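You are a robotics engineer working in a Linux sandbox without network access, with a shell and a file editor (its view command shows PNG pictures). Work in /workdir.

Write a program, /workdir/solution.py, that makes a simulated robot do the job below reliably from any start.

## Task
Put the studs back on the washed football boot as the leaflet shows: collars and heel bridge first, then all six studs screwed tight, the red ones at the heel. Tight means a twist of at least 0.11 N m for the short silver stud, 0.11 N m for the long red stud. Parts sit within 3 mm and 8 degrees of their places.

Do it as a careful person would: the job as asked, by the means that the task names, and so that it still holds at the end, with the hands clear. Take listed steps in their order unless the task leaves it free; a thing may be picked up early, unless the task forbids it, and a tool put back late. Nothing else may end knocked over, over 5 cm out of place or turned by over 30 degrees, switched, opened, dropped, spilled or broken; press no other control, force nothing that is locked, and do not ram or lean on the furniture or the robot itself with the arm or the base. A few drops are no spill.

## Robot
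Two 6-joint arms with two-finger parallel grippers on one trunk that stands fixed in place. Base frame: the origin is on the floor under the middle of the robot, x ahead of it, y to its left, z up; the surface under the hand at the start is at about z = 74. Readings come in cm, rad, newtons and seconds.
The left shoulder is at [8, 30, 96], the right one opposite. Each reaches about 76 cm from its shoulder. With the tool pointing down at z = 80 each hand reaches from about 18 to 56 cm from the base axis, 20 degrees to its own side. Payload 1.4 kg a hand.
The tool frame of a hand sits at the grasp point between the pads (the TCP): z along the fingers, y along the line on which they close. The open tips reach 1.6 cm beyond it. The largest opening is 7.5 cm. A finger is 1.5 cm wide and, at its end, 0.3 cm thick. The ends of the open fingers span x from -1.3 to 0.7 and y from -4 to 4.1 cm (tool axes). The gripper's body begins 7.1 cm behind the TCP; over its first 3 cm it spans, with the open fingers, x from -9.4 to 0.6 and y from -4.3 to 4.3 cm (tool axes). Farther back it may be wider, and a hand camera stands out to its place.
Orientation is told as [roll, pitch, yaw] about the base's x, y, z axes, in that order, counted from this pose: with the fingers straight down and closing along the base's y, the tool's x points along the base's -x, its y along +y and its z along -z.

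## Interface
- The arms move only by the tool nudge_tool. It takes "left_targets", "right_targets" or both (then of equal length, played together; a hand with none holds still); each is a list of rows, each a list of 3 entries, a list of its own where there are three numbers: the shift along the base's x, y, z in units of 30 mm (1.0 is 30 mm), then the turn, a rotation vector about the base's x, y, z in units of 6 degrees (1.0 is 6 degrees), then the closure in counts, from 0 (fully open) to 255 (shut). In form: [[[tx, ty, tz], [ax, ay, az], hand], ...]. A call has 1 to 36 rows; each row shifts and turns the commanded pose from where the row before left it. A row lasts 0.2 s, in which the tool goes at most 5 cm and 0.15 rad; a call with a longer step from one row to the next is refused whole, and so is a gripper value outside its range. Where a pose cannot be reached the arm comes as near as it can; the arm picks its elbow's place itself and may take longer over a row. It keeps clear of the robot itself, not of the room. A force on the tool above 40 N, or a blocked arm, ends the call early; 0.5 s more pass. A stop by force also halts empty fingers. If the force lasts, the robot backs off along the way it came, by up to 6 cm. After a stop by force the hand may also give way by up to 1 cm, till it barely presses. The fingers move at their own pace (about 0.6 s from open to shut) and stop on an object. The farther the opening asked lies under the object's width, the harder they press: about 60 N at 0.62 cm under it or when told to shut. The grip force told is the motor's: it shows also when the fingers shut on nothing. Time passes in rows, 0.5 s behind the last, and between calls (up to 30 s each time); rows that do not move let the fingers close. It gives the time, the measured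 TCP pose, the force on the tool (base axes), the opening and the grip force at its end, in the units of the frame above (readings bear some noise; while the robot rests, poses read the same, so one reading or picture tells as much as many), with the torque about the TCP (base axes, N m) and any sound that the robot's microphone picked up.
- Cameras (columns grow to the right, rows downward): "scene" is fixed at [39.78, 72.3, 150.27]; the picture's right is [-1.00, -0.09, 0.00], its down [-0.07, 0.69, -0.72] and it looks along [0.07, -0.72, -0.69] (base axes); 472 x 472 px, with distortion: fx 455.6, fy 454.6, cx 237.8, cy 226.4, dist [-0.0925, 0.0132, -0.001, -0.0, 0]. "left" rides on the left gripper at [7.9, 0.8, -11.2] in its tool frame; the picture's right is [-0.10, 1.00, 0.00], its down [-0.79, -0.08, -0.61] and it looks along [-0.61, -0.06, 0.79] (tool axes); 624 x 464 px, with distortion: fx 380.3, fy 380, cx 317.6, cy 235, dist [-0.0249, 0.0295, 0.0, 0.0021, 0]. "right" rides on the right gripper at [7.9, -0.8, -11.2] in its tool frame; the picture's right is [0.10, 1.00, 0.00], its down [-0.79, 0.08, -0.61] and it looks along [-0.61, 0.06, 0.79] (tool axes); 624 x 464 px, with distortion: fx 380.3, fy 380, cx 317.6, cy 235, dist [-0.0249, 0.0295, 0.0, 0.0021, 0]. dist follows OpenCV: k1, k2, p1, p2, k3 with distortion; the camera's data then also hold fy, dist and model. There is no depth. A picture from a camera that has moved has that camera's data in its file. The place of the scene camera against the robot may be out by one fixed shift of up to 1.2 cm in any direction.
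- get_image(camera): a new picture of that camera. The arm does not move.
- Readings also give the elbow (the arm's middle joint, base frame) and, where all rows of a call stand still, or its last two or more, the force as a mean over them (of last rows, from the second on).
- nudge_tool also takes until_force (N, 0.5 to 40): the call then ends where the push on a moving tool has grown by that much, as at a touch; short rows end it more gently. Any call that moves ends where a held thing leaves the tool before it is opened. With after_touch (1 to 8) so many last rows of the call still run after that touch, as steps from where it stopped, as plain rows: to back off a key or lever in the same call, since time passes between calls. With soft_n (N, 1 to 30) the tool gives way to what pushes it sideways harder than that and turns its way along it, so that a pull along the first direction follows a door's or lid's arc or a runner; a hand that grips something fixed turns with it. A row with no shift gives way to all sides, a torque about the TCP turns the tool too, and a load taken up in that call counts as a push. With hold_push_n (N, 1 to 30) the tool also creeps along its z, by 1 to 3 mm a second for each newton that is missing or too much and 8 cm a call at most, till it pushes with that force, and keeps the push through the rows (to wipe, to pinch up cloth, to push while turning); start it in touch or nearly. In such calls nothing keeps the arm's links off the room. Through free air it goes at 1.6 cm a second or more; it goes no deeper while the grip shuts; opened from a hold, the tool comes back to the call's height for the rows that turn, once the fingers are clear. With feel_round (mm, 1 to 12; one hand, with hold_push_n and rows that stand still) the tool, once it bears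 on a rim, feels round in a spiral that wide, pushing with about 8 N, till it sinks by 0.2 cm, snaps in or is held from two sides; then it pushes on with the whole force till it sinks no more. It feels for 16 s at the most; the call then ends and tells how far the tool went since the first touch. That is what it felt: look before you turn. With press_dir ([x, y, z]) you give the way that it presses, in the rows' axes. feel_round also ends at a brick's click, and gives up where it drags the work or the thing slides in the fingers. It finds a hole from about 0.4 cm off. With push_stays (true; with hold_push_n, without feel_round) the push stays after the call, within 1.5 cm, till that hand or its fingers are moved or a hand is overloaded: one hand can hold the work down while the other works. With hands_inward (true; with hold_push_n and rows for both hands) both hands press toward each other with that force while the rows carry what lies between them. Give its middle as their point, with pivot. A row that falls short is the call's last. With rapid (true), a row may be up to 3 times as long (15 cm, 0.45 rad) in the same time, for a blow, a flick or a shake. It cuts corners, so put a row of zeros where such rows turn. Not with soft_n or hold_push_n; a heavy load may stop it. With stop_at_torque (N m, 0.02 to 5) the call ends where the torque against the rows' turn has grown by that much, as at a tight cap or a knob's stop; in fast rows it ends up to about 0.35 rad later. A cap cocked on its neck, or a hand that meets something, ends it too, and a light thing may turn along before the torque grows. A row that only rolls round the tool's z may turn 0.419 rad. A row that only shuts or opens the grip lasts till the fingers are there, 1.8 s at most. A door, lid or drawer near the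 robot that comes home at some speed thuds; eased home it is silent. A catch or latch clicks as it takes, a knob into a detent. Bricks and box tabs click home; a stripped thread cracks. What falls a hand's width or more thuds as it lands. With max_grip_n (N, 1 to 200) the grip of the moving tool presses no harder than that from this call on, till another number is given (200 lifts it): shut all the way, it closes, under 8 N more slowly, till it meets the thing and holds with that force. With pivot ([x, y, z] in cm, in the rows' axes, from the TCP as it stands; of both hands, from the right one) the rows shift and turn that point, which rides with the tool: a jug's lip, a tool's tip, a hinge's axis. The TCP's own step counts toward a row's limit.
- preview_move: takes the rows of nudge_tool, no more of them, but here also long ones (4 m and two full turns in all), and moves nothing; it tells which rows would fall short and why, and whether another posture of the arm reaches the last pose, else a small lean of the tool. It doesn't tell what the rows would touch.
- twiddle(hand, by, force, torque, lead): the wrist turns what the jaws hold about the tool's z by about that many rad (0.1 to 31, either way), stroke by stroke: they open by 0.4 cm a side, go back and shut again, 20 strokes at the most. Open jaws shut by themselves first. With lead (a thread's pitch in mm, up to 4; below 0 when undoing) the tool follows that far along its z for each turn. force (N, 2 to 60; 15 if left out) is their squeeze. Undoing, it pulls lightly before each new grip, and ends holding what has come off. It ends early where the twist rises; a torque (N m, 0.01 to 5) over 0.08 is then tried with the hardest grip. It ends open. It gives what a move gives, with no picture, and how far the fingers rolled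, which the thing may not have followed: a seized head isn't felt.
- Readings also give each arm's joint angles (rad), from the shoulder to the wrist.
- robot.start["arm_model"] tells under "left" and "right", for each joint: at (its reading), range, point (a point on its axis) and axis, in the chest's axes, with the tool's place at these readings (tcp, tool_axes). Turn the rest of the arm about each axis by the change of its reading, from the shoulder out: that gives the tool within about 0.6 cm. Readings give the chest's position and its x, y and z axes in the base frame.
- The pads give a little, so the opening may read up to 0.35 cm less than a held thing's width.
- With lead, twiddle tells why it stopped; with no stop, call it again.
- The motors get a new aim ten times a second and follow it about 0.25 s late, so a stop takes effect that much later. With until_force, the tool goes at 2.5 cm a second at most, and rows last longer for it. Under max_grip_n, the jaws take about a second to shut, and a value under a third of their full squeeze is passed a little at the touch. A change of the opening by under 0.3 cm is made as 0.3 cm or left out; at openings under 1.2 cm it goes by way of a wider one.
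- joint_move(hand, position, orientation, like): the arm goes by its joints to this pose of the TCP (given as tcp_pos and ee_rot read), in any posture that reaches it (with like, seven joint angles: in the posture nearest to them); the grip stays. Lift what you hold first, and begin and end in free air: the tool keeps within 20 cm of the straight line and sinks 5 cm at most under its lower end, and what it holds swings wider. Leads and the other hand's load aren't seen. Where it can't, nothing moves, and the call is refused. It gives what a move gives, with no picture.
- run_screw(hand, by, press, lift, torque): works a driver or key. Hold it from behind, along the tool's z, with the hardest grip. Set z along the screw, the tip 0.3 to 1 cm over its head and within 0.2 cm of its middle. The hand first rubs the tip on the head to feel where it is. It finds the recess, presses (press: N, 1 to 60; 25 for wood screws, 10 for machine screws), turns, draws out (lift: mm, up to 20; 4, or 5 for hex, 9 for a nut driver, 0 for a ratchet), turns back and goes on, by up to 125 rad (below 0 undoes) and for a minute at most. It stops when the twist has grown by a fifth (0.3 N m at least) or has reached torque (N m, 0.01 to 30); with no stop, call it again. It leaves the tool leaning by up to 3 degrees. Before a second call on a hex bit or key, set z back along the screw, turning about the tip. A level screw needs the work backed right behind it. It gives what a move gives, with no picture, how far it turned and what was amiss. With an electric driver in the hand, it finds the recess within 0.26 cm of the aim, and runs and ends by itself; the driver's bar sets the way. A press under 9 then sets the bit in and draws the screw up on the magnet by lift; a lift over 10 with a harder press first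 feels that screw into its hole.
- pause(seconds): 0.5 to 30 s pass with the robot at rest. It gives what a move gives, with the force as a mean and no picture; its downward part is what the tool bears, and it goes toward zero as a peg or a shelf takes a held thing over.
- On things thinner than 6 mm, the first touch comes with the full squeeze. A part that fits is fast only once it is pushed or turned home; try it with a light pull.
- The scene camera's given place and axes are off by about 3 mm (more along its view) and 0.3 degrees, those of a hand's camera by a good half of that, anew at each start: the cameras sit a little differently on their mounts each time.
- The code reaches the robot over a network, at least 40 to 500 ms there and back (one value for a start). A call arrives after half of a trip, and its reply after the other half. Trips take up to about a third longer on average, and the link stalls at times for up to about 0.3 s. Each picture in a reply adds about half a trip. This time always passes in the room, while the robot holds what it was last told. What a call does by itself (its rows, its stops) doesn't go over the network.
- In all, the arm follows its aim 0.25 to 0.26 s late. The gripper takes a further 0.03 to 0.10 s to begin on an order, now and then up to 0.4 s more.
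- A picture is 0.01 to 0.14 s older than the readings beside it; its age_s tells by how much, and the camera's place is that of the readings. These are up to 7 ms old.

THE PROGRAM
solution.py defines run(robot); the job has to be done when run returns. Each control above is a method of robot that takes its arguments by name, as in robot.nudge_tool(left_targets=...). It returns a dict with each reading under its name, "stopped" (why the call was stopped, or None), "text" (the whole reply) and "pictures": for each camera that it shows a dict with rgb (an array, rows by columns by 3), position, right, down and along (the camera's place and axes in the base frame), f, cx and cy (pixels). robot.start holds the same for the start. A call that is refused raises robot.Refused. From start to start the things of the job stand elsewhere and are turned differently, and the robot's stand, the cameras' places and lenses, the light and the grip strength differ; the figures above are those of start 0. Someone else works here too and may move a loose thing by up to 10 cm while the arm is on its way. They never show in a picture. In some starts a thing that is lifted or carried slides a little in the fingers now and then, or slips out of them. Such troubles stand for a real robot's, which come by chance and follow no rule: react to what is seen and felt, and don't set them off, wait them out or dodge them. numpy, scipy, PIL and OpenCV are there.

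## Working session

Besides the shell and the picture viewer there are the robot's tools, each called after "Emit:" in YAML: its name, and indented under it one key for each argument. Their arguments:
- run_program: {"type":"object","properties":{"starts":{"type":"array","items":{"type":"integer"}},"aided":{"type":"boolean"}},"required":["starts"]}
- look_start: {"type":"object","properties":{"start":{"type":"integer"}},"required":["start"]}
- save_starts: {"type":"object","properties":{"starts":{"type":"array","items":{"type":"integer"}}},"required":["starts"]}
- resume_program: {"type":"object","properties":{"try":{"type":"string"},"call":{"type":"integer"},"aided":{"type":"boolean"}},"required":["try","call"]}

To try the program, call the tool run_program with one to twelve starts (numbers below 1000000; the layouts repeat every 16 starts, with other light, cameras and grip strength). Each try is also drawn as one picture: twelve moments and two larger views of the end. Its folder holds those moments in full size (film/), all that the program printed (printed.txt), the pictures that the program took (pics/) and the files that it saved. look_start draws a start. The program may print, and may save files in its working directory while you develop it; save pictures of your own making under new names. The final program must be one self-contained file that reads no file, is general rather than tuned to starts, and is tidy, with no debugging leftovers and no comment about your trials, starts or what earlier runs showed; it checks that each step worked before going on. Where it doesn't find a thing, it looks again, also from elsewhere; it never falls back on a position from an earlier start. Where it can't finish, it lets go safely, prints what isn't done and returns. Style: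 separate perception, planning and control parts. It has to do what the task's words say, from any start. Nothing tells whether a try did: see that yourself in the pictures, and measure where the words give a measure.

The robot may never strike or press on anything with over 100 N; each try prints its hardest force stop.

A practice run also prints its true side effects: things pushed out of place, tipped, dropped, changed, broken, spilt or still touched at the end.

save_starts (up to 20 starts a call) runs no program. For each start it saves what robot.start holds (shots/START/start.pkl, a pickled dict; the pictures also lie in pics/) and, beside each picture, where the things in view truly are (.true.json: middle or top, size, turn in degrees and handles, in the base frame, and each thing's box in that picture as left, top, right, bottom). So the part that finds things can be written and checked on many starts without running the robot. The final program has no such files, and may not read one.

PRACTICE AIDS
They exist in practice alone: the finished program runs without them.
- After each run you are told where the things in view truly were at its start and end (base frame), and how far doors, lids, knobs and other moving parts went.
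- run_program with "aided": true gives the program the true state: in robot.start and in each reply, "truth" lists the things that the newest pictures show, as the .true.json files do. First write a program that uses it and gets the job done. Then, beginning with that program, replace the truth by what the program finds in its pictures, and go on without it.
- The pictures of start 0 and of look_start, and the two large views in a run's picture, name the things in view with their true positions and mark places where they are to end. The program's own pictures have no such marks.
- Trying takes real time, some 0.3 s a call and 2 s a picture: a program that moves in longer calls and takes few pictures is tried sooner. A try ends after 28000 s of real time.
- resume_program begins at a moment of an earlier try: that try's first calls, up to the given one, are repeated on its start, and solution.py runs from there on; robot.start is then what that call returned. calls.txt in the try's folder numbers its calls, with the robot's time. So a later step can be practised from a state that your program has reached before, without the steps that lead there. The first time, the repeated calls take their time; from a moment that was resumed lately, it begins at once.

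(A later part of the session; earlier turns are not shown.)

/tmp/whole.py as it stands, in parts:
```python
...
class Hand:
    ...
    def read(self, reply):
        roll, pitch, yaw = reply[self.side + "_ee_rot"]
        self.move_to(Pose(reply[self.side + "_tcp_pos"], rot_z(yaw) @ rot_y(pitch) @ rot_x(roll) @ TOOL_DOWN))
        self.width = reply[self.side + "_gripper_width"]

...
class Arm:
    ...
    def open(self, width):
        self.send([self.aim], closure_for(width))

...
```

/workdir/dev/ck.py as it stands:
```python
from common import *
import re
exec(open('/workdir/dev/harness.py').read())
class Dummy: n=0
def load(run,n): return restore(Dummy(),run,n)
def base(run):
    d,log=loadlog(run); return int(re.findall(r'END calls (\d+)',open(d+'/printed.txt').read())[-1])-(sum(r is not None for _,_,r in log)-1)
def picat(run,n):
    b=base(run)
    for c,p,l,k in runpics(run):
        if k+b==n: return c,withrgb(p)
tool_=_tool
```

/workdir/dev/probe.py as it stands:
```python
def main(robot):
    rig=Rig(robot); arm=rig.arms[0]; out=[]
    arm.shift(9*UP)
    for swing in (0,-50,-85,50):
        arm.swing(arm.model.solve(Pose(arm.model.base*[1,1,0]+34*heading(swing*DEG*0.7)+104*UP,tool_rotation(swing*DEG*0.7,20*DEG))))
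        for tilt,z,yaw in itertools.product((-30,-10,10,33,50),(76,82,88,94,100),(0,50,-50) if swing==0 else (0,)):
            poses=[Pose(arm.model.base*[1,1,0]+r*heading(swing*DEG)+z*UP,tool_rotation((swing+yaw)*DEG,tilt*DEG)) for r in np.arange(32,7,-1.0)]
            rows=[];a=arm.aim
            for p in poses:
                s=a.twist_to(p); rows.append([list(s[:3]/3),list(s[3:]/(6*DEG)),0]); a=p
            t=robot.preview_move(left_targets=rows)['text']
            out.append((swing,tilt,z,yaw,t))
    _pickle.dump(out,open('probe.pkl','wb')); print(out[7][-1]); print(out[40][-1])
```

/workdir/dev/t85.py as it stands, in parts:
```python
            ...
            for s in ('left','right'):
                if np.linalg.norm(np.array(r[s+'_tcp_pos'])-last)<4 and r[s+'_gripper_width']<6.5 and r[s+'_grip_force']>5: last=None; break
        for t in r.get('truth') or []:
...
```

```bash
cd /workdir; cat src/i_skills.py
```

```text
# =============================================================================
# Control: going about and looking
# =============================================================================

class Scout:
    """Takes the arms, one at a time, to where they are needed, and looks for things."""

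    def __init__(self, rig):
        self.rig, self.room, self.arms = rig, rig.room, rig.arms
        self.working, self.vain_searches = None, 0

    def ready_arms(self):
        return [arm for arm in self.arms if arm.camera in self.room.oriented]

    def lookout(self, arm, outward, reach=20, height=100, tilt=4):
        """A pose high up and close to the arm's base, turned outward from straight ahead."""
        yaw = np.sign(arm.model.base[1]) * outward * DEG
        return Pose(arm.model.base * [1, 1, 0] + reach * heading(yaw) + height * UP, tool_rotation(yaw, tilt * DEG))

    def travel(self, arm, pose, width=None):
        """Go to a pose by a clear route, with the other arm out of the way; a blocked arm goes back a leg."""
        if self.working is not arm:
            self.park()
        self.working = arm
        spheres = np.vstack([hand_spheres(max(arm.hand.width, width or 0))]
                            + [load_spheres(part) for part in self.room.held_by(arm.hand)])
        route = Planner(self.room).route(arm, pose, spheres)
        if route is None:
            arm.dead_ends.append(pose)
            raise Mishap(f"no clear way for the {arm.side} arm")
        for behind, q in zip([arm.hand.q, *route], route):
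            try:
                arm.swing(q, closure_for(width) if width and q is route[-1] else None)
            except Blocked:
                arm.swing(behind)
                raise

    def park(self):
        if self.working:
            self.travel(self.working, self.lookout(self.working, 55))
        self.working = None

    def look_at(self, point, distance, arms=None, **style):
        """A view of a point from whichever hand gets the best one; None where neither does."""
        planner = Planner(self.room)
        choices = [(*planner.viewpoint(arm, point, distance, **style), arm) for arm in arms or self.arms]
        _, pose, arm = max(choices, key=lambda choice: choice[0] + 0.2 * (choice[2] is self.working and choice[0] > 0))
        if pose is None:
            return None
        self.travel(arm, pose, 7.5)
        return self.rig.look(arm)

    def overview(self):
        self.park()
        self.room.study(self.rig.look())

    def get_ready(self):
        """Find the boot, and let each hand learn its errors from it."""
        for arm in self.arms:
            self.rig.look(arm, self.rig.robot.start).fit(arm.gripper)
        self.room.study(self.rig.look(None, self.rig.robot.start))
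        for arm in self.arms:
            arm.shift(9 * UP)
            arm.swing(arm.model.solve(self.lookout(arm, 55)))
        self.overview()
        for arm, outward in itertools.product(self.arms, (-25, 0, -50, 25)):
            if not self.room.boot:
                self.travel(arm, self.lookout(arm, outward, 26, 106, 18))
                self.room.study(self.rig.look(arm))
        if not self.room.boot:
            raise Mishap("the boot is nowhere to be seen")
        for arm in reversed(self.arms):
            for turn, tilt, distance in ((0, 20, 30), (-35, 40, 24), (35, 40, 24)):
                middle = self.room.boot.pose.apply(BOOT_MIDDLE)
                view = self.look_at(middle, distance, [arm], turn=turn * DEG, tilt=tilt * DEG)
                if view:
                    view.fit(arm.gripper)
                    self.room.spot_boot(view)
                    self.room.spot_leaflet(view)
        if not self.ready_arms():
            raise Mishap("no hand gets a good look at the boot")
        self.search(lambda: self.room.block, self.room.boot.pose.apply([0, -35, 0]))

    def search(self, found, near):
        """Look over the table, outward from a point, till what is wanted has been found; gives that."""
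        self.overview()
        middle = self.room.boot.pose.apply(BOOT_MIDDLE)
        stagger = np.array([-7, 9, 0]) * (self.vain_searches % 2)
        points = [point for point in box((27, 41, 55, 69), np.arange(-63, 64, 18), (TABLE_Z,)) + stagger
                  if level_gap(point, middle) < 50]
        result = found()
        for point in sorted([near * [1, 1, 0] + TABLE_Z * UP, *points], key=lambda point: level_gap(point, near)):
            view = not result and self.look_at(point, 32)
            if view:
                self.room.study(view)
                result = found()
        self.vain_searches += not result
        return result

    def sight(self, part, arm):
        """Whether a part is where it should be; one out of the hand's sight counts only after a vain search."""
        place = part.holder.pose.apply([0, 0, BLOCK_HEIGHT + 0.5]) if part.holder else part.middle
        view = self.look_at(place, 27, [arm])
        there = self.shows(view, part, arm) if view else part.holder or self.vain_searches
        if not there:
            self.room.forget(part)
            self.room.dismissed.append((part.kind, place))
        return bool(there)

    def shows(self, view, part, arm):
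        """Whether a view shows a resting part; a lying stud gets a closer look as well."""
        self.room.spot_block(view)
        if not part.holder:
            self.room.spot_parts(view)
        there = part in self.room.parts and self.room.refit(view, part, np.pi)
        closer = lying(part.pose) and self.look_at(part.middle, 18, [arm])
        return closer and self.room.refit(closer, part, np.pi) or there

    def confirm(self, part, place):
        """Look from several sides whether a collar or the bridge sits at a place on the boot."""
        views = (self.look_at(part.middle, 20, self.ready_arms(), turn=turn * DEG, tilt=25 * DEG)
                 for turn in (-40, 0, 40))
        return any(view and self.room.sits_at(view, part, place) for view in views)

    def inspect(self):
        """Look over the sole, and forget the parts that are no longer where they were put."""
        doubtful = [part for part in self.room.held_by(self.room.boot) if part.parts[0][0].hue]
        for turn in (0, -40, 40):
            if doubtful:
                place = np.mean([part.middle for part in doubtful], axis=0)
                view = self.look_at(place, 26, self.ready_arms(), turn=turn * DEG)
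                shares = self.room.fit_boot(view or self.rig.look())
                doubtful = [part for part in doubtful if not shares[part]]
        for part in doubtful:
            self.room.forget(part)


# =============================================================================
# Control: taking, seating and screwing
# =============================================================================

CARRY_FORCE = 35
SCREW_FORCE = 30
SCREW_HEIGHT = 1.25                         # of the fingers' ends above the pad
FREE_TURNS, MOST_TURNS = 5, 11              # before a stud can be tight, and after which it must be
STUD_START = 1.5                            # of a stud's head above the pad, before it is turned
PULL = 2.0                                  # an aim this far above the tool pulls with about 6 N
BLOCK_DRAG = [0.4, 0.4, 0, 0, 0, 0.05]      # how far the block may move when a stud is drawn from it


class Fitter:
    def __init__(self, scout):
        self.scout, self.rig, self.room = scout, scout.rig, scout.room

    def close_on(self, arm, part, grip, stance):
        """Shut the jaws on a resting part; gives the pose that the tool was to have in the part's frame."""
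        offset = part.pose.inverse() @ stance.tool

        def over(height):
            return (part.pose @ offset).shifted(height * stance.way)

        self.scout.travel(arm, over(3.5), grip.width + OPEN_BY)
        if not self.room.refit(self.rig.look(arm), part):
            self.room.forget(part)
            raise Mishap(f"the {part.kind} is not where it was")
        arm.settle(over(1.9), 0.3, 0.5)
        arm.settle(over(0.6), 0.25, 0.4)
        self.room.refit(self.rig.look(arm), part, 8 * DEG)
        arm.settle(over(0))
        width = arm.shut(CARRY_FORCE)
        if part.holder:
            self.rig.belief.loosen(part.holder.slot, BLOCK_DRAG)
        if abs(width - grip.width) > 0.4:
            self.room.forget(part)
            raise Mishap(f"the fingers missed the {part.kind}")
        return offset

    def take(self, arm, part, grip):
        """Lift a part; a stud in the block is taken by its flats, since it would roll off its corners."""
        planner = Planner(self.room, part)
        stance = planner.stance(arm, like_poses(part.kind, part.pose), grip, taking=True)
        if stance.tool is None:
            raise Mishap(f"the {part.kind} is out of reach")
        offset = self.close_on(arm, part, grip, stance)
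        if part.holder and arm.hand.width > ON_FLATS:
            gripped = part.pose @ offset @ grip.tool.inverse()
            turned = planner.stance(arm, [gripped @ Pose(R=rot_z(turn * DEG)) for turn in (-30, 30)], grip)
            if turned.score > 0.3:
                arm.let_go()
                offset = self.close_on(arm, part, grip, turned)
        doubt = [0.15 if lying(part.pose) else 0.05, 0.02, 0.05, 0.01, 0.02, 0.01]
        part.hand_to(arm.hand)
        held = part.local @ offset @ grip.tool.inverse()
        R = rot_exp(np.cross(held.R @ grip.tool.R[:, 1], [0, 1, 0])) @ held.R
        part.put(Pose(held.p * [1, 0, 1] - R @ grip.tool.p * [0, 1, 0], R), doubt, arm.hand)
        arm.shift(2.5 * stance.way, step=0.6)

    def check_hold(self, arm, part):
        """Look where the hand is, whether it still holds a part, and whether that has slid."""
        if arm.hand.width < 0.8:
            raise Slip(f"the {part.kind} has slipped out")
        view = self.rig.look(arm)
        self.room.fit_boot(view)
        self.room.refit_held(view, part)

    def bring(self, arm, part, goal, clearance):
        """Hold a part just above its goal, given as a function; gives the tool's pose for a shift from that goal."""
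        grip = Grip(part.local.inverse(), arm.hand.width, 0)
        tool = Planner(self.room).stance(arm, like_poses(part.kind, goal()), grip).tool
        if tool is None:
            raise Mishap(f"the place for the {part.kind} is out of reach")
        turn = rot_z(bearing((goal().inverse() @ tool @ part.local).R[:, 0]))

        def over(shift):
            """A part that has turned in the fingers is levelled only as far as the arm's reach allows."""
            placed = (goal() @ Pose(R=turn)).shifted(shift)
            level = placed @ part.local.inverse()
            poses = [level.turned(rot_exp(k / 4 * level.twist_to(tool)[3:]), placed.p) for k in range(5)]
            return max(poses, key=lambda pose: min(arm.model.ease(arm.hand.joints_for(pose)), 0.3))

        self.scout.travel(arm, over((clearance + 3) * UP))
        self.check_hold(arm, part)
        arm.settle(over((clearance + 0.8) * UP), 0.2, 0.3)
        self.check_hold(arm, part)
        return over

    def press_home(self, arm, part, over, clearance, askew=False):
        """Lower a part onto its goal; where it is askew or lands on a rim, wiggle it, and then try beside it."""
        def is_home(within):
            self.check_hold(arm, part)
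            return arm.hand.pose.p[2] - over(shift).p[2] < within

        for forward, left in ((0, 0), (-0.3, 0), (0.3, 0), (0, 0.25), (0, -0.25), (-0.6, 0), (0.6, 0)):
            shift = forward * arm.ahead + left * np.cross(UP, arm.ahead)
            arm.settle(over(shift + (clearance + 0.4) * UP), 0.1, 0.3)
            arm.lower(over(shift), clearance + 0.1)
            if is_home(0.2) and not askew:
                return
            arm.wiggle(0.4)
            arm.lower(over(shift), 9)
            if is_home(0.3):
                return
            arm.relax()
            arm.shift(0.8 * UP)
        raise Mishap(f"the {part.kind} does not go home")

    def set_down(self, arm, part, spot):
        over = self.bring(arm, part, lambda: spot.shifted(SET_DOWN_GAP * UP), 0.0)
        arm.lower(over(-SET_DOWN_GAP * UP), 0.3, beyond=1.0)
        part.rest(part.pose.p, bearing(spot.R[:, 1]) - np.pi / 2, 0.4)
        arm.let_go()

    def free_hand(self, arm):
        """Get a hand empty and into free air; what it still holds is laid on the table."""
        if not arm.holding:
            for part in self.room.held_by(arm.hand):
                self.room.forget(part)
        elif not self.room.held_by(arm.hand):
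            arm.open(arm.hand.width + OPEN_BY)
        with contextlib.suppress(Blocked):
            arm.rise()
        for part in self.room.held_by(arm.hand):
            grip = Grip(part.local.inverse(), arm.hand.width, 0)
            self.set_down(arm, part, Planner(self.room).spot_for(arm, part.kind, grip))

    @contextlib.contextmanager
    def may_drop_in(self, part, place):
        """Go on where a part slips out right over its place; the next check tells whether it has landed there."""
        try:
            yield
        except Slip:
            if level_gap(part.pose.p, self.room.boot.pose.apply(place.p)) > 1:
                raise

    def seat(self, arm, part, place):
        """Put a collar or the bridge on its sockets."""
        boot = self.room.boot
        with self.may_drop_in(part, place):
            self.press_home(arm, part, self.bring(arm, part, lambda: boot.pose @ place, 0.5), 0.5)
        part.put(place, SEATED, boot)
        arm.let_go()
        at_once = part.kind == "collar" and self.room.sits_at(self.rig.look(arm), part, place)
        if not (at_once or self.scout.confirm(part, place)):
            self.room.forget(part)
            raise Mishap(f"the {part.kind} does not sit right")

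    def catches(self, arm, part, axis):
        """Give a stud a first twist, and try with a light pull whether its thread has caught."""
        arm.relax()
        arm.shift(-0.25 * UP)
        offset = arm.aim.p - arm.hand.reading_for(arm.hand.pose).p
        aims = [arm.hand.reading_for(pose).shifted(offset) for pose in Planner(self.room, part).first_twist(arm, axis)]
        arm.send(aims)
        height = arm.hand.reading.p[2]
        arm.shift((arm.lag + PULL) * UP, step=1.0)
        caught = arm.hand.reading.p[2] - height < 0.55
        if not caught:
            arm.send([aim.shifted(PULL * UP) for aim in reversed(aims)])
        return caught

    def engage(self, arm, part, place):
        """Set a stud into its socket so that its thread catches."""
        boot = self.room.boot
        over = self.bring(arm, part, lambda: boot.pose @ place, 0.6)
        for attempt in range(4):
            self.press_home(arm, part, over, 0.6, askew=attempt > 0)
            held = part.local
            part.put(place, STARTED, boot)
            if self.catches(arm, part, boot.pose.apply(place.p)):
                return
            part.put(held, [0.1, 0.02, 0.1, 0.01, 0.05, 0.01], arm.hand)
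        raise Mishap(f"the thread of the {part.kind} does not catch")

    def start_stud(self, arm, part, place):
        with self.may_drop_in(part, place):
            self.engage(arm, part, place)
        part.put(place, STARTED, self.room.boot)
        arm.let_go()


class Wrench:
    """Screws a started stud down, stroke by stroke, with the tilted hand swinging round the stud's axis."""

    def __init__(self, scout, part, socket):
        self.scout, self.rig, self.room, self.part, self.socket = scout, scout.rig, scout.room, part, socket
        planner, point = Planner(self.room, part), self.room.boot.pose.apply(socket) + SCREW_HEIGHT * UP
        choices = [(*planner.sweep(arm, point, SCREW_OPENING), arm) for arm in scout.ready_arms()]
        _, self.tilt, self.first, self.last, self.arm = max(
            choices, key=lambda choice: choice[0] * (1.1 if choice[4] is scout.working else 1))
        if self.tilt is None:
            raise Mishap(f"there is no room to turn the {part.kind}")

    def at(self, yaw, lift=0.0):
        return pinch(self.room.boot.pose.apply(self.socket) + (SCREW_HEIGHT + lift) * UP, yaw, self.tilt)

    def arc(self, end, trim):
        """Swing to a yaw, while the aim's offset from the stud changes evenly to the trim."""
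        hand = self.arm.hand
        start = end + wrap(bearing(self.arm.ahead) - end)
        offset = self.arm.aim.p - hand.reading_for(self.at(start)).p
        shares = np.linspace(0, 1, int(abs(end - start) / (7.6 * DEG)) + 2)[1:]
        aims = [hand.reading_for(self.at(start + share * (end - start))) for share in shares]
        self.arm.send([aim.shifted(offset + share * (trim - offset)) for aim, share in zip(aims, shares)])

    def look(self):
        self.room.fit_boot(self.rig.look(self.arm))

    def grip(self):
        """Shut the jaws on the head, at another height where they meet the dome or the collar."""
        for lift in (0, -0.1, 0.1, -0.2, 0.2):
            self.arm.settle(self.at(self.first, lift), 0.22, 0.18)
            if 1.2 < self.arm.shut(SCREW_FORCE) < 1.6:
                return
            self.arm.open(SCREW_OPENING)
            self.look()
        self.room.forget(self.part)
        raise Mishap(f"the {self.part.kind} does not stand in its socket")

    def stroke(self, steps):
        """Turn the head; gives how often its corners forced the jaws apart."""
        widths = [self.arm.hand.width]
        try:
            for yaw in np.linspace(self.first, self.last, steps + 1)[1:]:
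                self.arc(yaw, -0.15 * UP)
                widths.append(self.arm.hand.width)
        except Slip:
            self.arm.rise()
        self.arm.open(SCREW_OPENING)
        return len(find_peaks([*widths, 0], height=1.37, prominence=0.085)[0])

    def tighten(self):
        """Go on till the head stays put under the jaws, which takes about twice the twist that is asked."""
        arm, span = self.arm, self.first - self.last
        self.scout.travel(arm, self.at(self.last, 3.5), SCREW_OPENING)
        self.look()
        self.arc(self.first, 3.5 * UP)
        self.look()
        arm.settle(self.at(self.first, 0.6), 0.2, 0.3)
        rides, trim = 0, -0.2 * UP
        for count in range(int(MOST_TURNS * 2 * np.pi / span)):
            if count % 6 == 0:
                self.look()
            self.grip()
            running = count * span < FREE_TURNS * 2 * np.pi
            rides += self.stroke(1 if running else int(span / (20 * DEG) + 0.5)) * (not running)
            if rides >= 2:
                arm.shift(3 * UP, step=1.0)
                self.part.put(Pose(self.socket + COLLAR_HEIGHT * UP), [0.03, 0.03, 0.05, 0, 0, 0], self.room.boot)
                self.part.tight = True
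                return
            self.arc(self.first, trim)
            trim = np.clip(trim + 0.6 * (self.at(self.first).p - arm.hand.pose.p), -0.8, 0.8)
        raise Mishap(f"the {self.part.kind} does not get tight")
```

```bash
cd /workdir; cat src/j_job.py; cat dev/spot.py; cat dev/build.sh; cat dev/ed.py; ls runs | tail -20
```

```text
# =============================================================================
# The job
# =============================================================================

Step = namedtuple("Step", "kind socket")
FAR_ROW_FIRST = SOCKETS[[4, 2, 5, 3]]
HEEL = SOCKETS[:2]
STAGES = [[Step("collar", socket) for socket in FAR_ROW_FIRST] + [Step("bridge", HEEL.mean(axis=0))],
          [Step("silver stud", socket) for socket in FAR_ROW_FIRST] + [Step("red stud", socket) for socket in HEEL]]
ATTEMPTS = 6


class Job:
    def __init__(self, robot):
        self.rig = Rig(robot)
        self.room, self.scout = self.rig.room, Scout(self.rig)
        self.fitter = Fitter(self.scout)

    def is_done(self, step):
        part = self.room.boot and self.room.fitted(*step)
        return bool(part) and (part.tight or step.kind not in STUD_FACETS)

    def choose(self, parts, place):
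        """The best next transfer of one of these parts toward a place on the boot, or None."""
        arms, goal = self.scout.ready_arms(), self.room.boot.pose @ place
        transfers = (Planner(self.room, part).transfer(arms, part, part.pose, goal, 0.15) for part in parts)
        direct = max(filter(None, transfers), default=None,
                     key=lambda transfer: transfer.score + 0.1 * (transfer.arm is self.scout.working))
        if direct and direct.score > 0.5:
            return direct
        detour = next(filter(None, (Planner(self.room, part).detour(arms, part, goal) for part in parts)), None)
        return detour if detour and (not direct or detour.score > direct.score + 0.25) else direct

    def fetch(self, kind, place):
        """Get a part into a hand, with a grip that can bring it to its place on the boot."""
        def best():
            return self.choose(self.room.loose(kind), place)

        near = self.room.boot.pose.apply(BOOT_MIDDLE)
        for _ in range(10):
            near = next((part.pose.p for part in self.room.loose(kind)), near)
            transfer = best() or self.scout.search(best, near)
            if not transfer:
                raise Mishap(f"no {kind} is to be seen within reach")
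            near = transfer.part.pose.p
            transfer = self.scout.sight(transfer.part, transfer.arm) and self.choose([transfer.part], place)
            if transfer:
                _, arm, part, grip, goal = transfer
                self.fitter.take(arm, part, grip)
                if not on_table(goal):
                    return arm, part
                self.fitter.set_down(arm, part, goal)
        raise Mishap(f"no {kind} could be taken")

    def do(self, step):
        kind, socket = step
        if kind not in STUD_FACETS:
            self.fitter.seat(*self.fetch(kind, Pose(socket)), Pose(socket))
            return
        if not self.room.fitted(kind, socket):
            place = Pose(socket + STUD_START * UP)
            self.fitter.start_stud(*self.fetch(kind, place), place)
        Wrench(self.scout, self.room.fitted(kind, socket), socket).tighten()

    def recover(self):
        if self.scout.working:
            self.fitter.free_hand(self.scout.working)
        self.scout.park()
        self.room.forget_table()
        self.scout.overview()

    def persist(self, action, *details):
        """Try an action till it works, recovering from each mishap; tells whether it did."""
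        for arm in self.rig.arms:
            arm.dead_ends.clear()
        for attempt in range(ATTEMPTS):
            try:
                if attempt:
                    self.recover()
                action(*details)
                return True
            except (Mishap, self.rig.robot.Refused) as mishap:
                print(f"Trouble: {mishap}.")
        return False

    def complete(self, stage):
        """Do a stage's steps and look the result over; tells whether all is in place."""
        for _ in range(2):
            self.room.forget_table()
            if not all(self.is_done(step) or self.persist(self.do, step) for step in stage):
                return False
            self.persist(self.scout.inspect)
            if all(map(self.is_done, stage)):
                return True
        return False

    def work(self):
        finished = (self.scout.ready_arms() or self.persist(self.scout.get_ready)) and all(map(self.complete, STAGES))
        self.persist(self.scout.park if finished else self.recover)
        left = Counter(step.kind for stage in STAGES for step in stage if not self.is_done(step))
        if left:
            print("Not done:", ", ".join(f"{count} x {kind}" for kind, count in left.items()))


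def run(robot):
    Job(robot).work()
def main(robot):
    trace(2); job=Job(robot); job.scout.get_ready(); job.room.forget_table(); room=job.room
    part=job.scout.search(lambda:room.loose('bridge'),room.boot.pose.p)[0]; arm=job.rig.arms[0]
    job.scout.sight(part,arm)
    spot=resting('bridge',np.array([33.3,-15.2,74])+(room.boot.pose.p-[50,1.8,0])*[1,1,0],(-82-90)*DEG)
    def lay():
        part=job.scout.search(lambda:room.loose('bridge'),room.boot.pose.p)[0]; job.scout.sight(part,arm)
        t=Planner(room,part).transfer([arm],part,part.pose,spot); say('forced',t and t.score)
        job.fitter.take(arm,part,t.grip); job.fitter.set_down(arm,part,spot)
    job.persist(lay); job.recover(); say('LAID',truth('bridge',spot.p))
    print('done',job.persist(job.do,STAGES[0][-1])); job.scout.park(); checkpoint(job,'end')
#!/bin/bash
cd /workdir; cat src/[a-y]_*.py dev/harness.py "dev/$1" > solution.py; python -c "import ast;ast.parse(open('/workdir/solution.py').read())"
def sub(f,a,b,count=1):
    import glob
    f=glob.glob('/workdir/src/%s*.py'%f)[0]; s=open(f).read()
    assert s.count(a)>=1,(f,a[:60]); assert count!=1 or s.count(a)==1,('many',f,a[:60])
    open(f,'w').write(s.replace(a,b))
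def between(f,a,b,new):
    import glob
    f=glob.glob('/workdir/src/%s*.py'%f)[0]; s=open(f).read()
    i=s.index(a); j=s.index(b,i) if b else len(s)
    open(f,'w').write(s[:i]+new+s[j:])
057_start328
057_start329
057_start338
057_start343
057_start350
058_start423
058_start424
058_start425
058_start426
058_start427
058_start428
058_start429
058_start430
058_start431
058_start432
058_start433
058_start434
059_start343
059_start407
059_start423
```

```bash
cd /workdir; for s in 423 343 407; do echo == $s; cat runs/059_start$s/printed.txt | cut -c1-260 | tail -22; done; grep -n -i "meet the robot" runs/059_start423/trace.txt | cut -c1-600 | head -4
```

```text
== 423
Trouble: the left arm stopped: out of reach.
Trouble: something is in the way of the left hand.
Trouble: the left arm stopped: out of reach.
Trouble: something is in the way of the left hand.
Trouble: the left arm stopped: out of reach.
Trouble: the left arm stopped: out of reach.
done False
END calls 146 time 291.8 cpu 29
== 343
Trouble: something is in the way of the left hand.
Trouble: the left arm stopped: out of reach.
Trouble: something is in the way of the left hand.
Trouble: the left arm stopped: out of reach.
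Trouble: the left arm stopped: out of reach.
Trouble: the left arm stopped: out of reach.
done False
END calls 148 time 293.8 cpu 29
== 407
Trouble: the left arm stopped: out of reach.
Trouble: the left arm stopped: out of reach.
Trouble: the left arm stopped: out of reach.
Trouble: something is in the way of the left hand.
Trouble: the left arm stopped: out of reach.
Trouble: the left arm stopped: out of reach.
done False
END calls 142 time 261.1 cpu 28
```

```bash
cd /workdir; cat src/a_geometry.py | sed -n 95,197p; grep -n "PLATFORM" src/*.py; cat dev/t83.py
```

```text
    def twist_to(self, other):
        return np.r_[other.p - self.p, rot_log(other.R @ self.R.T)]


def tool_rotation(yaw, tilt, roll=0.0):
    """Fingers tilted forward from straight down, toward the bearing yaw."""
    return rot_z(yaw) @ rot_y(-tilt) @ rot_z(roll) @ TOOL_DOWN


def pinch(point, yaw, tilt):
    """The tool's pose with the fingers' ends on both sides of a point and no lower than it."""
    R = tool_rotation(yaw, tilt)
    corners = np.array([[0.6, 0, 1.56], [-0.37, 0, 1.56]]) @ R.T
    middle = R @ [0.11 + 0.37 * np.clip(tilt / (30 * DEG), -0.25, 1), 0, 1.56]
    return Pose(np.array(point, float) - [middle[0], middle[1], corners[:, 2].min()], R)


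class Kinematics:
    """Closed-form model of one arm: swing, shoulder, elbow, wrist pitch, wrist yaw, roll."""

    SHOULDER_OUT, UPPER_ARM, WRIST_LINK = 2.0, 26.4, 7.4
    FOREARM = np.array([24.5, 0.0, 6.0])
    FLANGE = np.array([[0.0, 0, 1], [0, 1, 0], [-1, 0, 0]])
    WRIST_TO_TCP = np.array([4.4, 0.0, 16.635])
    LOW = np.array([-2.5, -1.5, 0.36, -1.51, -1.51, -2.03])
    HIGH = np.array([2.5, 2.03, 3.0, 1.51, 1.51, 2.03])

    def __init__(self, side):
        self.base = np.array([6.0, 30.0 if side == "left" else -30.0, 96.0])

    def chain(self, q):
        """The tool's pose, and a point on each joint's axis with that axis."""
        R = rot_z(q[0])
        shoulder, across = self.base + R[:, 0] * self.SHOULDER_OUT, R[:, 1]
        R = R @ rot_y(q[1])
        elbow = shoulder + R[:, 2] * self.UPPER_ARM
        R = R @ rot_y(q[2] - np.pi / 2)
        wrist = elbow + R @ self.FOREARM
        R = R @ rot_y(q[3])
        hand, yaw_axis = wrist + R[:, 0] * self.WRIST_LINK, R[:, 2]
        R = R @ rot_z(q[4]) @ rot_x(q[5]) @ self.FLANGE
        points = np.array([self.base, shoulder, elbow, wrist, hand, hand])
        axes = np.array([UP, across, across, across, yaw_axis, R[:, 2]])
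        return Pose(hand + R @ self.WRIST_TO_TCP, R), points, axes

    def forward(self, q):
        return self.chain(q)[0]

    def solve(self, pose, least_bend=0.0):
        """Joint angles for a pose; beyond reach, those of the arm stretched toward it."""
        hand = pose.p - pose.R @ self.WRIST_TO_TCP - self.base
        swing = bearing(hand)
        M = rot_z(-swing) @ pose.R @ self.FLANGE.T
        pitch = np.arctan2(-M[2, 0], M[0, 0])
        out = np.hypot(*hand[:2]) - self.SHOULDER_OUT - self.WRIST_LINK * np.cos(pitch)
        rise = hand[2] + self.WRIST_LINK * np.sin(pitch)
        a, b = self.UPPER_ARM, np.linalg.norm(self.FOREARM)
        bend = np.arccos(np.clip((out**2 + rise**2 - a * a - b * b) / (2 * a * b), -1, np.cos(least_bend)))
        shoulder = np.arctan2(out, rise) - np.arctan2(b * np.sin(bend), a + b * np.cos(bend))
        elbow = bend + np.arctan2(self.FOREARM[2], self.FOREARM[0])
        return np.array([swing, shoulder, elbow, pitch - shoulder - elbow + np.pi / 2,
                         np.arcsin(np.clip(M[1, 0], -1, 1)), np.arctan2(-M[1, 2], M[1, 1])])

    def attainable(self, pose):
        """The pose itself, or one that is drawn in and turned as far as the reach and the joints' ranges ask."""
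        for _ in range(4):
            q = self.solve(pose, least_bend=0.27)
            kept = np.clip(q, self.LOW + 0.01, self.HIGH - 0.01)
            if np.array_equal(q, kept):
                break
            pose = Pose(pose.p, self.forward(kept).R)
        return self.forward(kept)

    def spare_reach(self, q):
        bend = q[2] - np.arctan2(self.FOREARM[2], self.FOREARM[0])
        return (self.UPPER_ARM + np.linalg.norm(self.FOREARM)) * (1 - np.cos(bend / 2))

    def ease(self, q):
        """1 or more well inside the joints' ranges and the reach, below 0 outside."""
        return min(np.min(q - self.LOW) / 0.2, np.min(self.HIGH - q) / 0.2, (self.spare_reach(q) - 0.4) / 1.8)

    def links(self, q):
        """Spheres (x, y, z, radius) that fill the arm from the middle of the upper arm to the wrist."""
        _, points, axes = self.chain(q)
        centres = np.vstack([np.linspace(points[1], points[2], 6)[3:], np.linspace(points[2], points[3], 7)[1:],
                             points[4], points[4] + 4.5 * axes[4]])
        return np.c_[centres, [4.0] * 9 + [3.4] * 2]

    def error_basis(self, q):
        """Tool twists for joint offsets, a skewed gripper mount and sag, in units of their spread."""
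        tool, points, axes = self.chain(q)
        joints = np.c_[np.cross(axes, tool.p - points), axes].T
        mount = np.kron(np.eye(2), tool.R)
        weight_at = points[5] + 7 * tool.R[:, 2]
        load = np.sum(axes * np.cross(weight_at - points, -UP), axis=1) / 30
        return np.c_[joints * [0.02, 0.015, 0.02, 0.04, 0.04, 0.04],
                     mount * [0.5, 0.5, 0.5, 0.04, 0.04, 0.04],
                     (joints * load)[:, 1:5] * [0.015, 0.02, 0.04, 0.04],
                     np.eye(6) * [0.3, 0.3, 0.3, 0.006, 0.006, 0.006]]


ARMS = {side: Kinematics(side) for side in SIDES}
src/b_models.py:115:PLATFORM = Shape(None, box((-12, 17), (-42, 42), (83, 87.5)), box((-12, -2), (-5, 5), (87, 150)),
src/f_room.py:35:        self.platform = Thing(belief, Pose(), np.zeros(6), [(PLATFORM, Pose())])
exec(open("/workdir/dev/pb.py").read())
from multiprocessing import Pool
import time,sys
SEED=int(sys.argv[1]); N=int(sys.argv[2])
def goto(arm,pose,width):
    arm.hand.reading=None; arm.hand.move_to(arm.hand.reading_for(pose)); arm.hand.width=width
class Fail(Exception): pass
def go(job,arm,pose,width,tag,ignore=()):
    sp=hand_spheres(max(width,arm.hand.width))
    if Planner(job.room,*ignore).route(arm,pose,sp) is None:
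        arm.dead_ends.append(pose); raise Fail(tag+':'+arm.side[0])
    goto(arm,pose,width)
def sim(job,part,place):
    room=job.room; ev=[]; job.scout.working=None; fails=0
    for a in job.rig.arms: a.dead_ends=[]
    for it in range(12):
        for a in job.rig.arms: goto(a,job.scout.lookout(a,55),7.5)
        t=job.choose([part],place)
        if not t: return ev+['NONE']
        arm,grip=t.arm,t.grip
        try:
            s,vp=Planner(room).viewpoint(arm,part.middle,27)
            if vp is None: ev.append('noview')
            else: go(job,arm,vp,7.5,'view')
            st=Planner(room,part).stance(arm,like_poses(part.kind,part.pose),grip,taking=True)
            go(job,arm,st.tool.shifted(3.5*st.way),grip.width+OPEN_BY,'pre')
            goto(arm,st.tool.shifted(2.5*st.way),grip.width)
            if Planner(room,part).route(arm,job.scout.lookout(arm,55),hand_spheres(grip.width+1.7)) is None: ev.append('TRAP')
            end=Planner(room,part).stance(arm,like_poses(part.kind,t.goal.shifted(SET_DOWN_GAP*UP*on_table(t.goal))),grip).tool
            if end is None: return ev+['NOSTANCE']
            go(job,arm,end.shifted(3.3*UP),grip.width,'goal',[part])
            if not on_table(t.goal): return ev+['ok']
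            goto(arm,end.shifted(2.6*UP),grip.width+OPEN_BY); part.put(t.goal,np.zeros(6)); ev.append('detour')
            go(job,arm,job.scout.lookout(arm,55),arm.hand.width,'TRAP2')
        except Fail as f:
            ev.append(str(f)); fails+=1
            if fails>4: break
    return ev+['GAVEUP']
def one(d):
    run=os.path.basename(d).replace('start',''); cks=sorted(int(f.split('_')[-1][:-4]) for f in glob.glob(d+'/ck_*.pkl'))
    job=load(run,cks[4]); room=job.room; rng=np.random.default_rng(int(run[-3:])+1000*SEED); out=[]
    for a in job.rig.arms: a.dead_ends=[]
    room.forget_table(); boot=room.boot.pose
    for k in range(N):
        kind=['bridge','collar','silver stud','bridge'][k%4]
        part=Part(room.belief,kind,Pose(),np.zeros(6)); room.parts.append(part)
        for _ in range(200):
            local=np.array([rng.uniform(-32,-5),rng.uniform(-32,25),0]); place=boot.apply(local); part.rest(place,rng.uniform(0,7),.3)
            sp=load_spheres(part); sp[:,2]=74.6; pl=Planner(room,part)
            if min(s.distance(q.local(sp[:,:3])).min() for s,q in pl.solids)>2 and place[0]>22: break
        goal=Pose([0,0,0]) if kind=='bridge' else Pose(SOCKETS[3]+(STUD_START*UP if 'stud' in kind else 0))
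        hidden=[room.fitted('collar',SOCKETS[3])] if kind=='collar' else []
        keep=room.parts; room.parts=[p for p in keep if p not in hidden]
        start=part.pose; out.append((run,kind,start.p[:2],local[:2],bearing(start.R[:,1])/DEG-90,sim(job,part,goal))); room.parts=keep; room.forget(part)
    return out
if __name__=='__main__':
  t0=time.time()
  R=sum(Pool(2).map(one,[d for d in sorted(glob.glob('/workdir/runs/05[24]_*')) if int(d[-3:]) in (321,325,328,329,330,331,332,333,335,336,338,339,340,342,343,350)],1),[])
  _pickle.dump(R,open('/tmp/t83_%d.pkl'%SEED,'wb'))
  print(len(R),time.time()-t0); print(Counter((r[1],*r[5]) for r in R if r[5] in (['ok'],['detour','ok'])))
  for r in R:
    if r[5] not in (['ok'],['detour','ok']): print(*r[:4],'%.0f'%r[4],r[5])
```

```bash
cd /workdir; grep -h -o -i "[^.]*robot's body[^.]*\." -r runs/*/trace.txt runs/*/calls.txt 2>/dev/null | sort | uniq -c | sort -rn | head -10; grep -l -i "robot's body" runs/*/trace.txt runs/*/calls.txt 2>/dev/null; ls runs/059_start423; head -c 1500 runs/059_start423/calls.txt; sed -n 1,60p dev/harness.py
```

```text
calls.txt
ck_104.pkl
ck_120.pkl
ck_131.pkl
ck_146.pkl
ck_57.pkl
ck_75.pkl
ck_91.pkl
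film
film.png
fit_0000.jpg
fit_0005.jpg
fit_0007.jpg
fit_0009.jpg
fit_0011.jpg
fit_0014.jpg
fit_0016.jpg
fit_0018.jpg
fit_0020.jpg
fit_0022.jpg
fit_0024.jpg
fit_0026.jpg
fit_0028.jpg
fit_0030.jpg
fit_0032.jpg
fit_0035.jpg
fit_0042.jpg
fit_0045.jpg
fit_0057.jpg
fit_0059.jpg
fit_0063.jpg
fit_0075.jpg
fit_0077.jpg
fit_0081.jpg
fit_0091.jpg
fit_0093.jpg
fit_0097.jpg
fit_0104.jpg
fit_0106.jpg
fit_0110.jpg
fit_0120.jpg
fit_0122.jpg
fit_0126.jpg
fit_0131.jpg
fit_0133.jpg
fit_0137.jpg
log.pkl
pics
printed.txt
solution.py
trace.txt
1 2.2 s nudge_tool
2 4.9 s nudge_tool
3 6.5 s nudge_tool
4 9.4 s nudge_tool
5 9.7 s get_image
6 15.0 s nudge_tool
7 15.2 s get_image
8 17.6 s nudge_tool
9 17.9 s get_image
10 21.5 s nudge_tool
11 21.7 s get_image
12 26.3 s nudge_tool
13 31.7 s nudge_tool
14 31.9 s get_image
15 33.7 s nudge_tool
16 33.9 s get_image
17 36.0 s nudge_tool
18 36.3 s get_image
19 42.7 s nudge_tool
20 42.9 s get_image
21 46.5 s nudge_tool
22 46.7 s get_image
23 49.9 s nudge_tool
24 50.1 s get_image
25 55.0 s nudge_tool
26 55.2 s get_image
27 59.6 s nudge_tool
28 59.8 s get_image
29 64.6 s nudge_tool
30 64.8 s get_image
31 67.1 s nudge_tool
32 67.3 s get_image
33 69.0 s nudge_tool
34 70.6 s nudge_tool
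35 70.8 s get_image
36 72.3 s nudge_tool
37 73.8 s nudge_tool
38 75.5 s nudge_tool
39 79.5 s nudge_tool
40 82.8 s nudge_tool
41 84.5 s nudge_tool
42 84.7 s get_image
43 86.6 s nudge_tool
44 87.8 s nudge_tool
45 88.0 s get_image
46 89.3 s nudge_tool
47 90.2 s nudge_tool
48 91.1 s nudge_tool
49 92.0 s nudge_tool
50 92.9 s nudge_tool
51 93.9 s nudge_tool
52 95.1 s nudge_tool
53 96.6 s nudge_tool
54 97.5 s nudge_tool
55 99.0 s nudge_tool
56 105.5 s nudge_tool
57 105.7 s get_image
58 112.2 s nudge_tool
59 112.4 s get_image
60 116.4 s nudge_tool
61 119.5 s nudge_tool
62 121.0 s nudge_tool
63 121.2 s get_image
64 122.5 s nudge_tool
65 123.5 s nudge_tool
66 124.4 s nudge_tool
67 125.3 s nudge_tool
68 126.2 s nudge_tool
69 127.2 s nudge_tool
70 128.1 s nudge_tool
71 129.7 s nudge_tool
72 131.6 s nudge_tool
73 13
# ---- development harness (not part of the final program) ----
import pickle as _pickle, traceback as _tb, sys as _sys, os as _os, time as _time
np.set_printoptions(precision=2, suppress=True, linewidth=200)
class Log:
    def __init__(s, robot):
        s.robot=robot; s.start=robot.start; s.Refused=robot.Refused; s.n=0; s.last=robot.start; s.npic=0
        s.log=[('start',{},s.strip(robot.start))]
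    def strip(s,r):
        r=dict(r); r['pictures']={c:{k:v for k,v in p.items() if k!='rgb'} for c,p in (r.get('pictures') or {}).items()}; return r
    def __getattr__(s,name):
        f=getattr(s.robot,name)
        def call(**kw):
            r=f(**kw); s.log.append((name,kw,s.strip(r))); s.n+=1
            if 'left_tcp_pos' in r: s.last=r
            return r
        return call
    def note(s,name,**kw): s.log.append((name,kw,None))
    def save(s): _pickle.dump(s.log,open('log.pkl','wb'))
_R=None
_T=None
def say(*a):
    global _T
    _T=_T or open('trace.txt','w')
    print(_R.n if _R else '-',*a,file=_T,flush=True)
def show(arm,tag=''):
    h=arm.hand; e=arm.aim.twist_to(h.reading)
    say(tag,arm.side[0],'p',h.pose.p,'lag',e[:3],'F',np.array(_R.last[arm.side+'_force']),'w',h.width)
def run(robot):
    global _R
    _R=robot=Log(robot)
    try: main(robot)
    except Exception: _tb.print_exc(file=_sys.stdout)
    finally: robot.save(); say('END calls',robot.n); print('END calls',robot.n,'time',robot.last['time_s'],'cpu %.0f'%_time.process_time())
_NM={'collar':'collar','bridge':'bridge','red stud':'red','silver stud':'silver'}
def truth(name,near):
    for n,kw,r in _R.log[::-1]:
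        if r and r.get('truth'):
            T=[t for t in r['truth'] if name in t['name'] and level_gap(t['centre'],near)<3]
            if T: t=min(T,key=lambda t:level_gap(t['centre'],near)); return (t['centre'],t['yaw'],t['tilt'])
class _Pick(_pickle.Pickler):
    def persistent_id(s,o):
        if isinstance(o,Log): return 'robot'
        if isinstance(o,type) and globals().get(o.__name__) is o: return 'g:'+o.__name__
        return _NAMES.get(id(o))
class _Unpick(_pickle.Unpickler):
    def persistent_load(s,k): return s.robot if k=='robot' else _OBJS[k] if k in _OBJS else globals().get(k[2:],SILVER_HEAD)
_OBJS={'o:'+k:v for k,v in list(globals().items()) if isinstance(v,Shape)}; _OBJS.update({'a:'+k:v for k,v in ARMS.items()}); _NAMES={id(v):k for k,v in _OBJS.items()}
def checkpoint(state,tag=''):
    with open('ck_%d.pkl'%_R.n,'wb') as f: _Pick(f).dump(state)
    say('CHECKPOINT',tag,'t=%.0f'%_R.last['time_s'])
def restore(robot,run,n):
    run=run.replace('_','_start') if 'start' not in run else run
    import glob
    with open(glob.glob('/workdir/runs/%s*/ck_%d.pkl'%(run,n))[0],'rb') as f:
        u=_Unpick(f); u.robot=robot; robot.n=n; return u.load()
def _wrap(cls,name,before=None,after=None):
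    f=getattr(cls,name)
    def g(*a,**k):
        if before: before(*a,**k)
```

```bash
cd /workdir; cat dev/pb.py | head -30; cat > /tmp/q.py <<'E'
exec(open("/workdir/dev/pb.py").read())
import glob
for d in sorted(glob.glob('/workdir/runs/0[3-9]*/log.pkl')):
    try: L=_pickle.load(open(d,'rb'))
    except Exception as e: continue
    for k,(n,kw,r) in enumerate(L):
        if r and 'body' in r.get('text','') and n=='nudge_tool':
            side='left' if 'left_targets' in kw else 'right'
            t=r['text']; i=t.index('body')
            print(d.split('/')[-2],k,side,r[side+'_tcp_pos'],r[side+'_ee_rot'],r[side+'_gripper_width'],t[max(0,i-200):i+60].replace('\n',' ') if k<90 else '')
E
python /tmp/q.py | cut -c1-420 | head -50
```

```text
exec(open("/workdir/dev/ck.py").read())
class Playback:
    Refused=RuntimeError
    def __init__(s,run):
        d,s.log=loadlog(run); s.start=dict(s.log[0][2]); s.k=0
        s.start['pictures']={c:withrgb(dict(p,file=d+'/pics/000_%s.png'%c)) for c,p in s.start['pictures'].items()}
        s.pics={n:p for c,p,l,n in runpics(run)}
    def __getattr__(s,name):
        def call(**kw):
            s.k+=1; nm,kw0,r=s.log[s.k]; assert nm==name,(s.k,nm,name)
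            return dict(r,pictures={kw['camera']:withrgb(s.pics[s.k])}) if name=='get_image' else r
        return call
def snap(name,obj):
    with open('/tmp/snap/%s.pkl'%name,'wb') as f: _Pick(f).dump(obj)
def unsnap(path):
    with open(path,'rb') as f: u=_Unpick(f); u.robot=None; return u.load()Traceback (most recent call last):
  File "/tmp/q.py", line 1, in <module>
    exec(open("/workdir/dev/pb.py").read())
    ~~~~^^^^^^^^^^^^^^^^^^^^^^^^^^^^^^^^^^^
  File "<string>", line 1, in <module>
  File "<string>", line 1, in <module>
ModuleNotFoundError: No module named 'common'
```

```bash
cd /workdir/dev; PYTHONPATH=.:$PYTHONPATH python /tmp/q.py | cut -c1-420 | head -50
```

```text
038_start104 203 left [22.37, 27.72, 89.42] [0.014, -0.068, -0.094] 7.49 
038_start104 205 left [22.35, 27.75, 89.4] [0.012, -0.072, -0.098] 7.49 
038_start104 206 left [22.24, 27.84, 89.37] [0.01, -0.072, -0.098] 5.11 
038_start104 208 left [22.24, 27.79, 89.38] [0.01, -0.07, -0.098] 2.89 
038_start104 209 left [22.24, 27.79, 89.38] [0.01, -0.07, -0.098] 2.89 
038_start104 210 left [22.24, 27.79, 89.38] [0.01, -0.07, -0.098] 2.89 
038_start104 211 left [22.23, 27.79, 89.38] [0.01, -0.07, -0.098] 2.89 
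038_start104 212 left [22.23, 27.79, 89.38] [0.01, -0.07, -0.098] 2.89 
038_start104 213 left [22.23, 27.79, 89.38] [0.01, -0.07, -0.098] 2.89 
038_start104 214 left [22.23, 27.79, 89.38] [0.01, -0.07, -0.098] 2.89 
038_start104 215 left [22.23, 27.79, 89.38] [0.01, -0.07, -0.098] 2.89 
038_start104 216 left [22.23, 27.79, 89.38] [0.01, -0.07, -0.098] 2.89 
038_start104 217 left [22.23, 27.79, 89.38] [0.01, -0.07, -0.098] 2.89 
038_start104 219 left [22.23, 27.79, 89.38] [0.01, -0.07, -0.098] 2.89 
038_start104 220 left [22.23, 27.79, 89.37] [0.01, -0.07, -0.098] 2.89 
038_start104 221 left [22.23, 27.79, 89.37] [0.01, -0.07, -0.098] 2.89 
038_start104 222 left [22.23, 27.79, 89.37] [0.01, -0.07, -0.098] 2.89 
038_start104 223 left [22.23, 27.8, 89.37] [0.01, -0.07, -0.098] 2.89 
038_start104 254 left [22.25, 27.85, 89.55] [0.016, -0.068, -0.087] 7.49 
038_start104 256 left [22.25, 27.85, 89.55] [0.016, -0.068, -0.087] 7.49 
038_start104 257 left [22.2, 27.91, 89.54] [0.015, -0.066, -0.087] 3.86 
038_start104 259 left [22.23, 27.89, 89.52] [0.014, -0.068, -0.087] 2.85 
038_start104 260 left [22.23, 27.89, 89.52] [0.014, -0.068, -0.087] 2.85 
038_start104 261 left [22.23, 27.89, 89.52] [0.014, -0.068, -0.087] 2.85 
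038_start104 262 left [22.22, 27.89, 89.51] [0.014, -0.068, -0.087] 2.85 
038_start104 263 left [22.22, 27.89, 89.51] [0.014, -0.068, -0.087] 2.85 
038_start104 264 left [22.22, 27.89, 89.51] [0.014, -0.068, -0.087] 2.85 
038_start104 265 left [22.22, 27.89, 89.51] [0.014, -0.068, -0.087] 2.85 
038_start104 266 left [22.22, 27.89, 89.51] [0.014, -0.068, -0.087] 2.85 
038_start104 267 left [22.22, 27.89, 89.51] [0.014, -0.068, -0.087] 2.85 
038_start104 268 left [22.21, 27.89, 89.51] [0.014, -0.068, -0.087] 2.85 
038_start104 270 left [22.21, 27.89, 89.5] [0.014, -0.068, -0.087] 2.85 
038_start104 271 left [22.21, 27.89, 89.5] [0.014, -0.068, -0.087] 2.85 
038_start104 272 left [22.21, 27.89, 89.5] [0.014, -0.068, -0.087] 2.85 
038_start104 273 left [22.21, 27.89, 89.5] [0.014, -0.068, -0.087] 2.85 
038_start104 274 left [22.21, 27.89, 89.5] [0.014, -0.068, -0.087] 2.85 
038_start104 305 left [22.21, 28.12, 89.66] [0.019, -0.054, -0.098] 7.49 
038_start104 307 left [22.12, 28.18, 89.6] [0.012, -0.056, -0.104] 7.49 
038_start104 308 left [22.12, 28.18, 89.6] [0.014, -0.056, -0.103] 5.11 
038_start104 310 left [22.11, 28.16, 89.6] [0.014, -0.056, -0.102] 2.92 
038_start104 311 left [22.11, 28.16, 89.6] [0.014, -0.056, -0.102] 2.92 
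038_start104 312 left [22.11, 28.16, 89.6] [0.014, -0.056, -0.102] 2.92 
038_start104 313 left [22.12, 28.16, 89.6] [0.014, -0.056, -0.102] 2.92 
038_start104 314 left [22.12, 28.16, 89.6] [0.014, -0.056, -0.102] 2.92 
038_start104 315 left [22.12, 28.16, 89.6] [0.014, -0.056, -0.102] 2.92 
038_start104 316 left [22.12, 28.16, 89.6] [0.014, -0.056, -0.102] 2.92 
038_start104 317 left [22.12, 28.16, 89.6] [0.014, -0.056, -0.102] 2.92 
038_start104 318 left [22.12, 28.16, 89.6] [0.014, -0.056, -0.102] 2.92 
038_start104 319 left [22.12, 28.16, 89.6] [0.014, -0.056, -0.102] 2.92 
038_start104 321 left [22.12, 28.16, 89.6] [0.014, -0.056, -0.102] 2.92 
```

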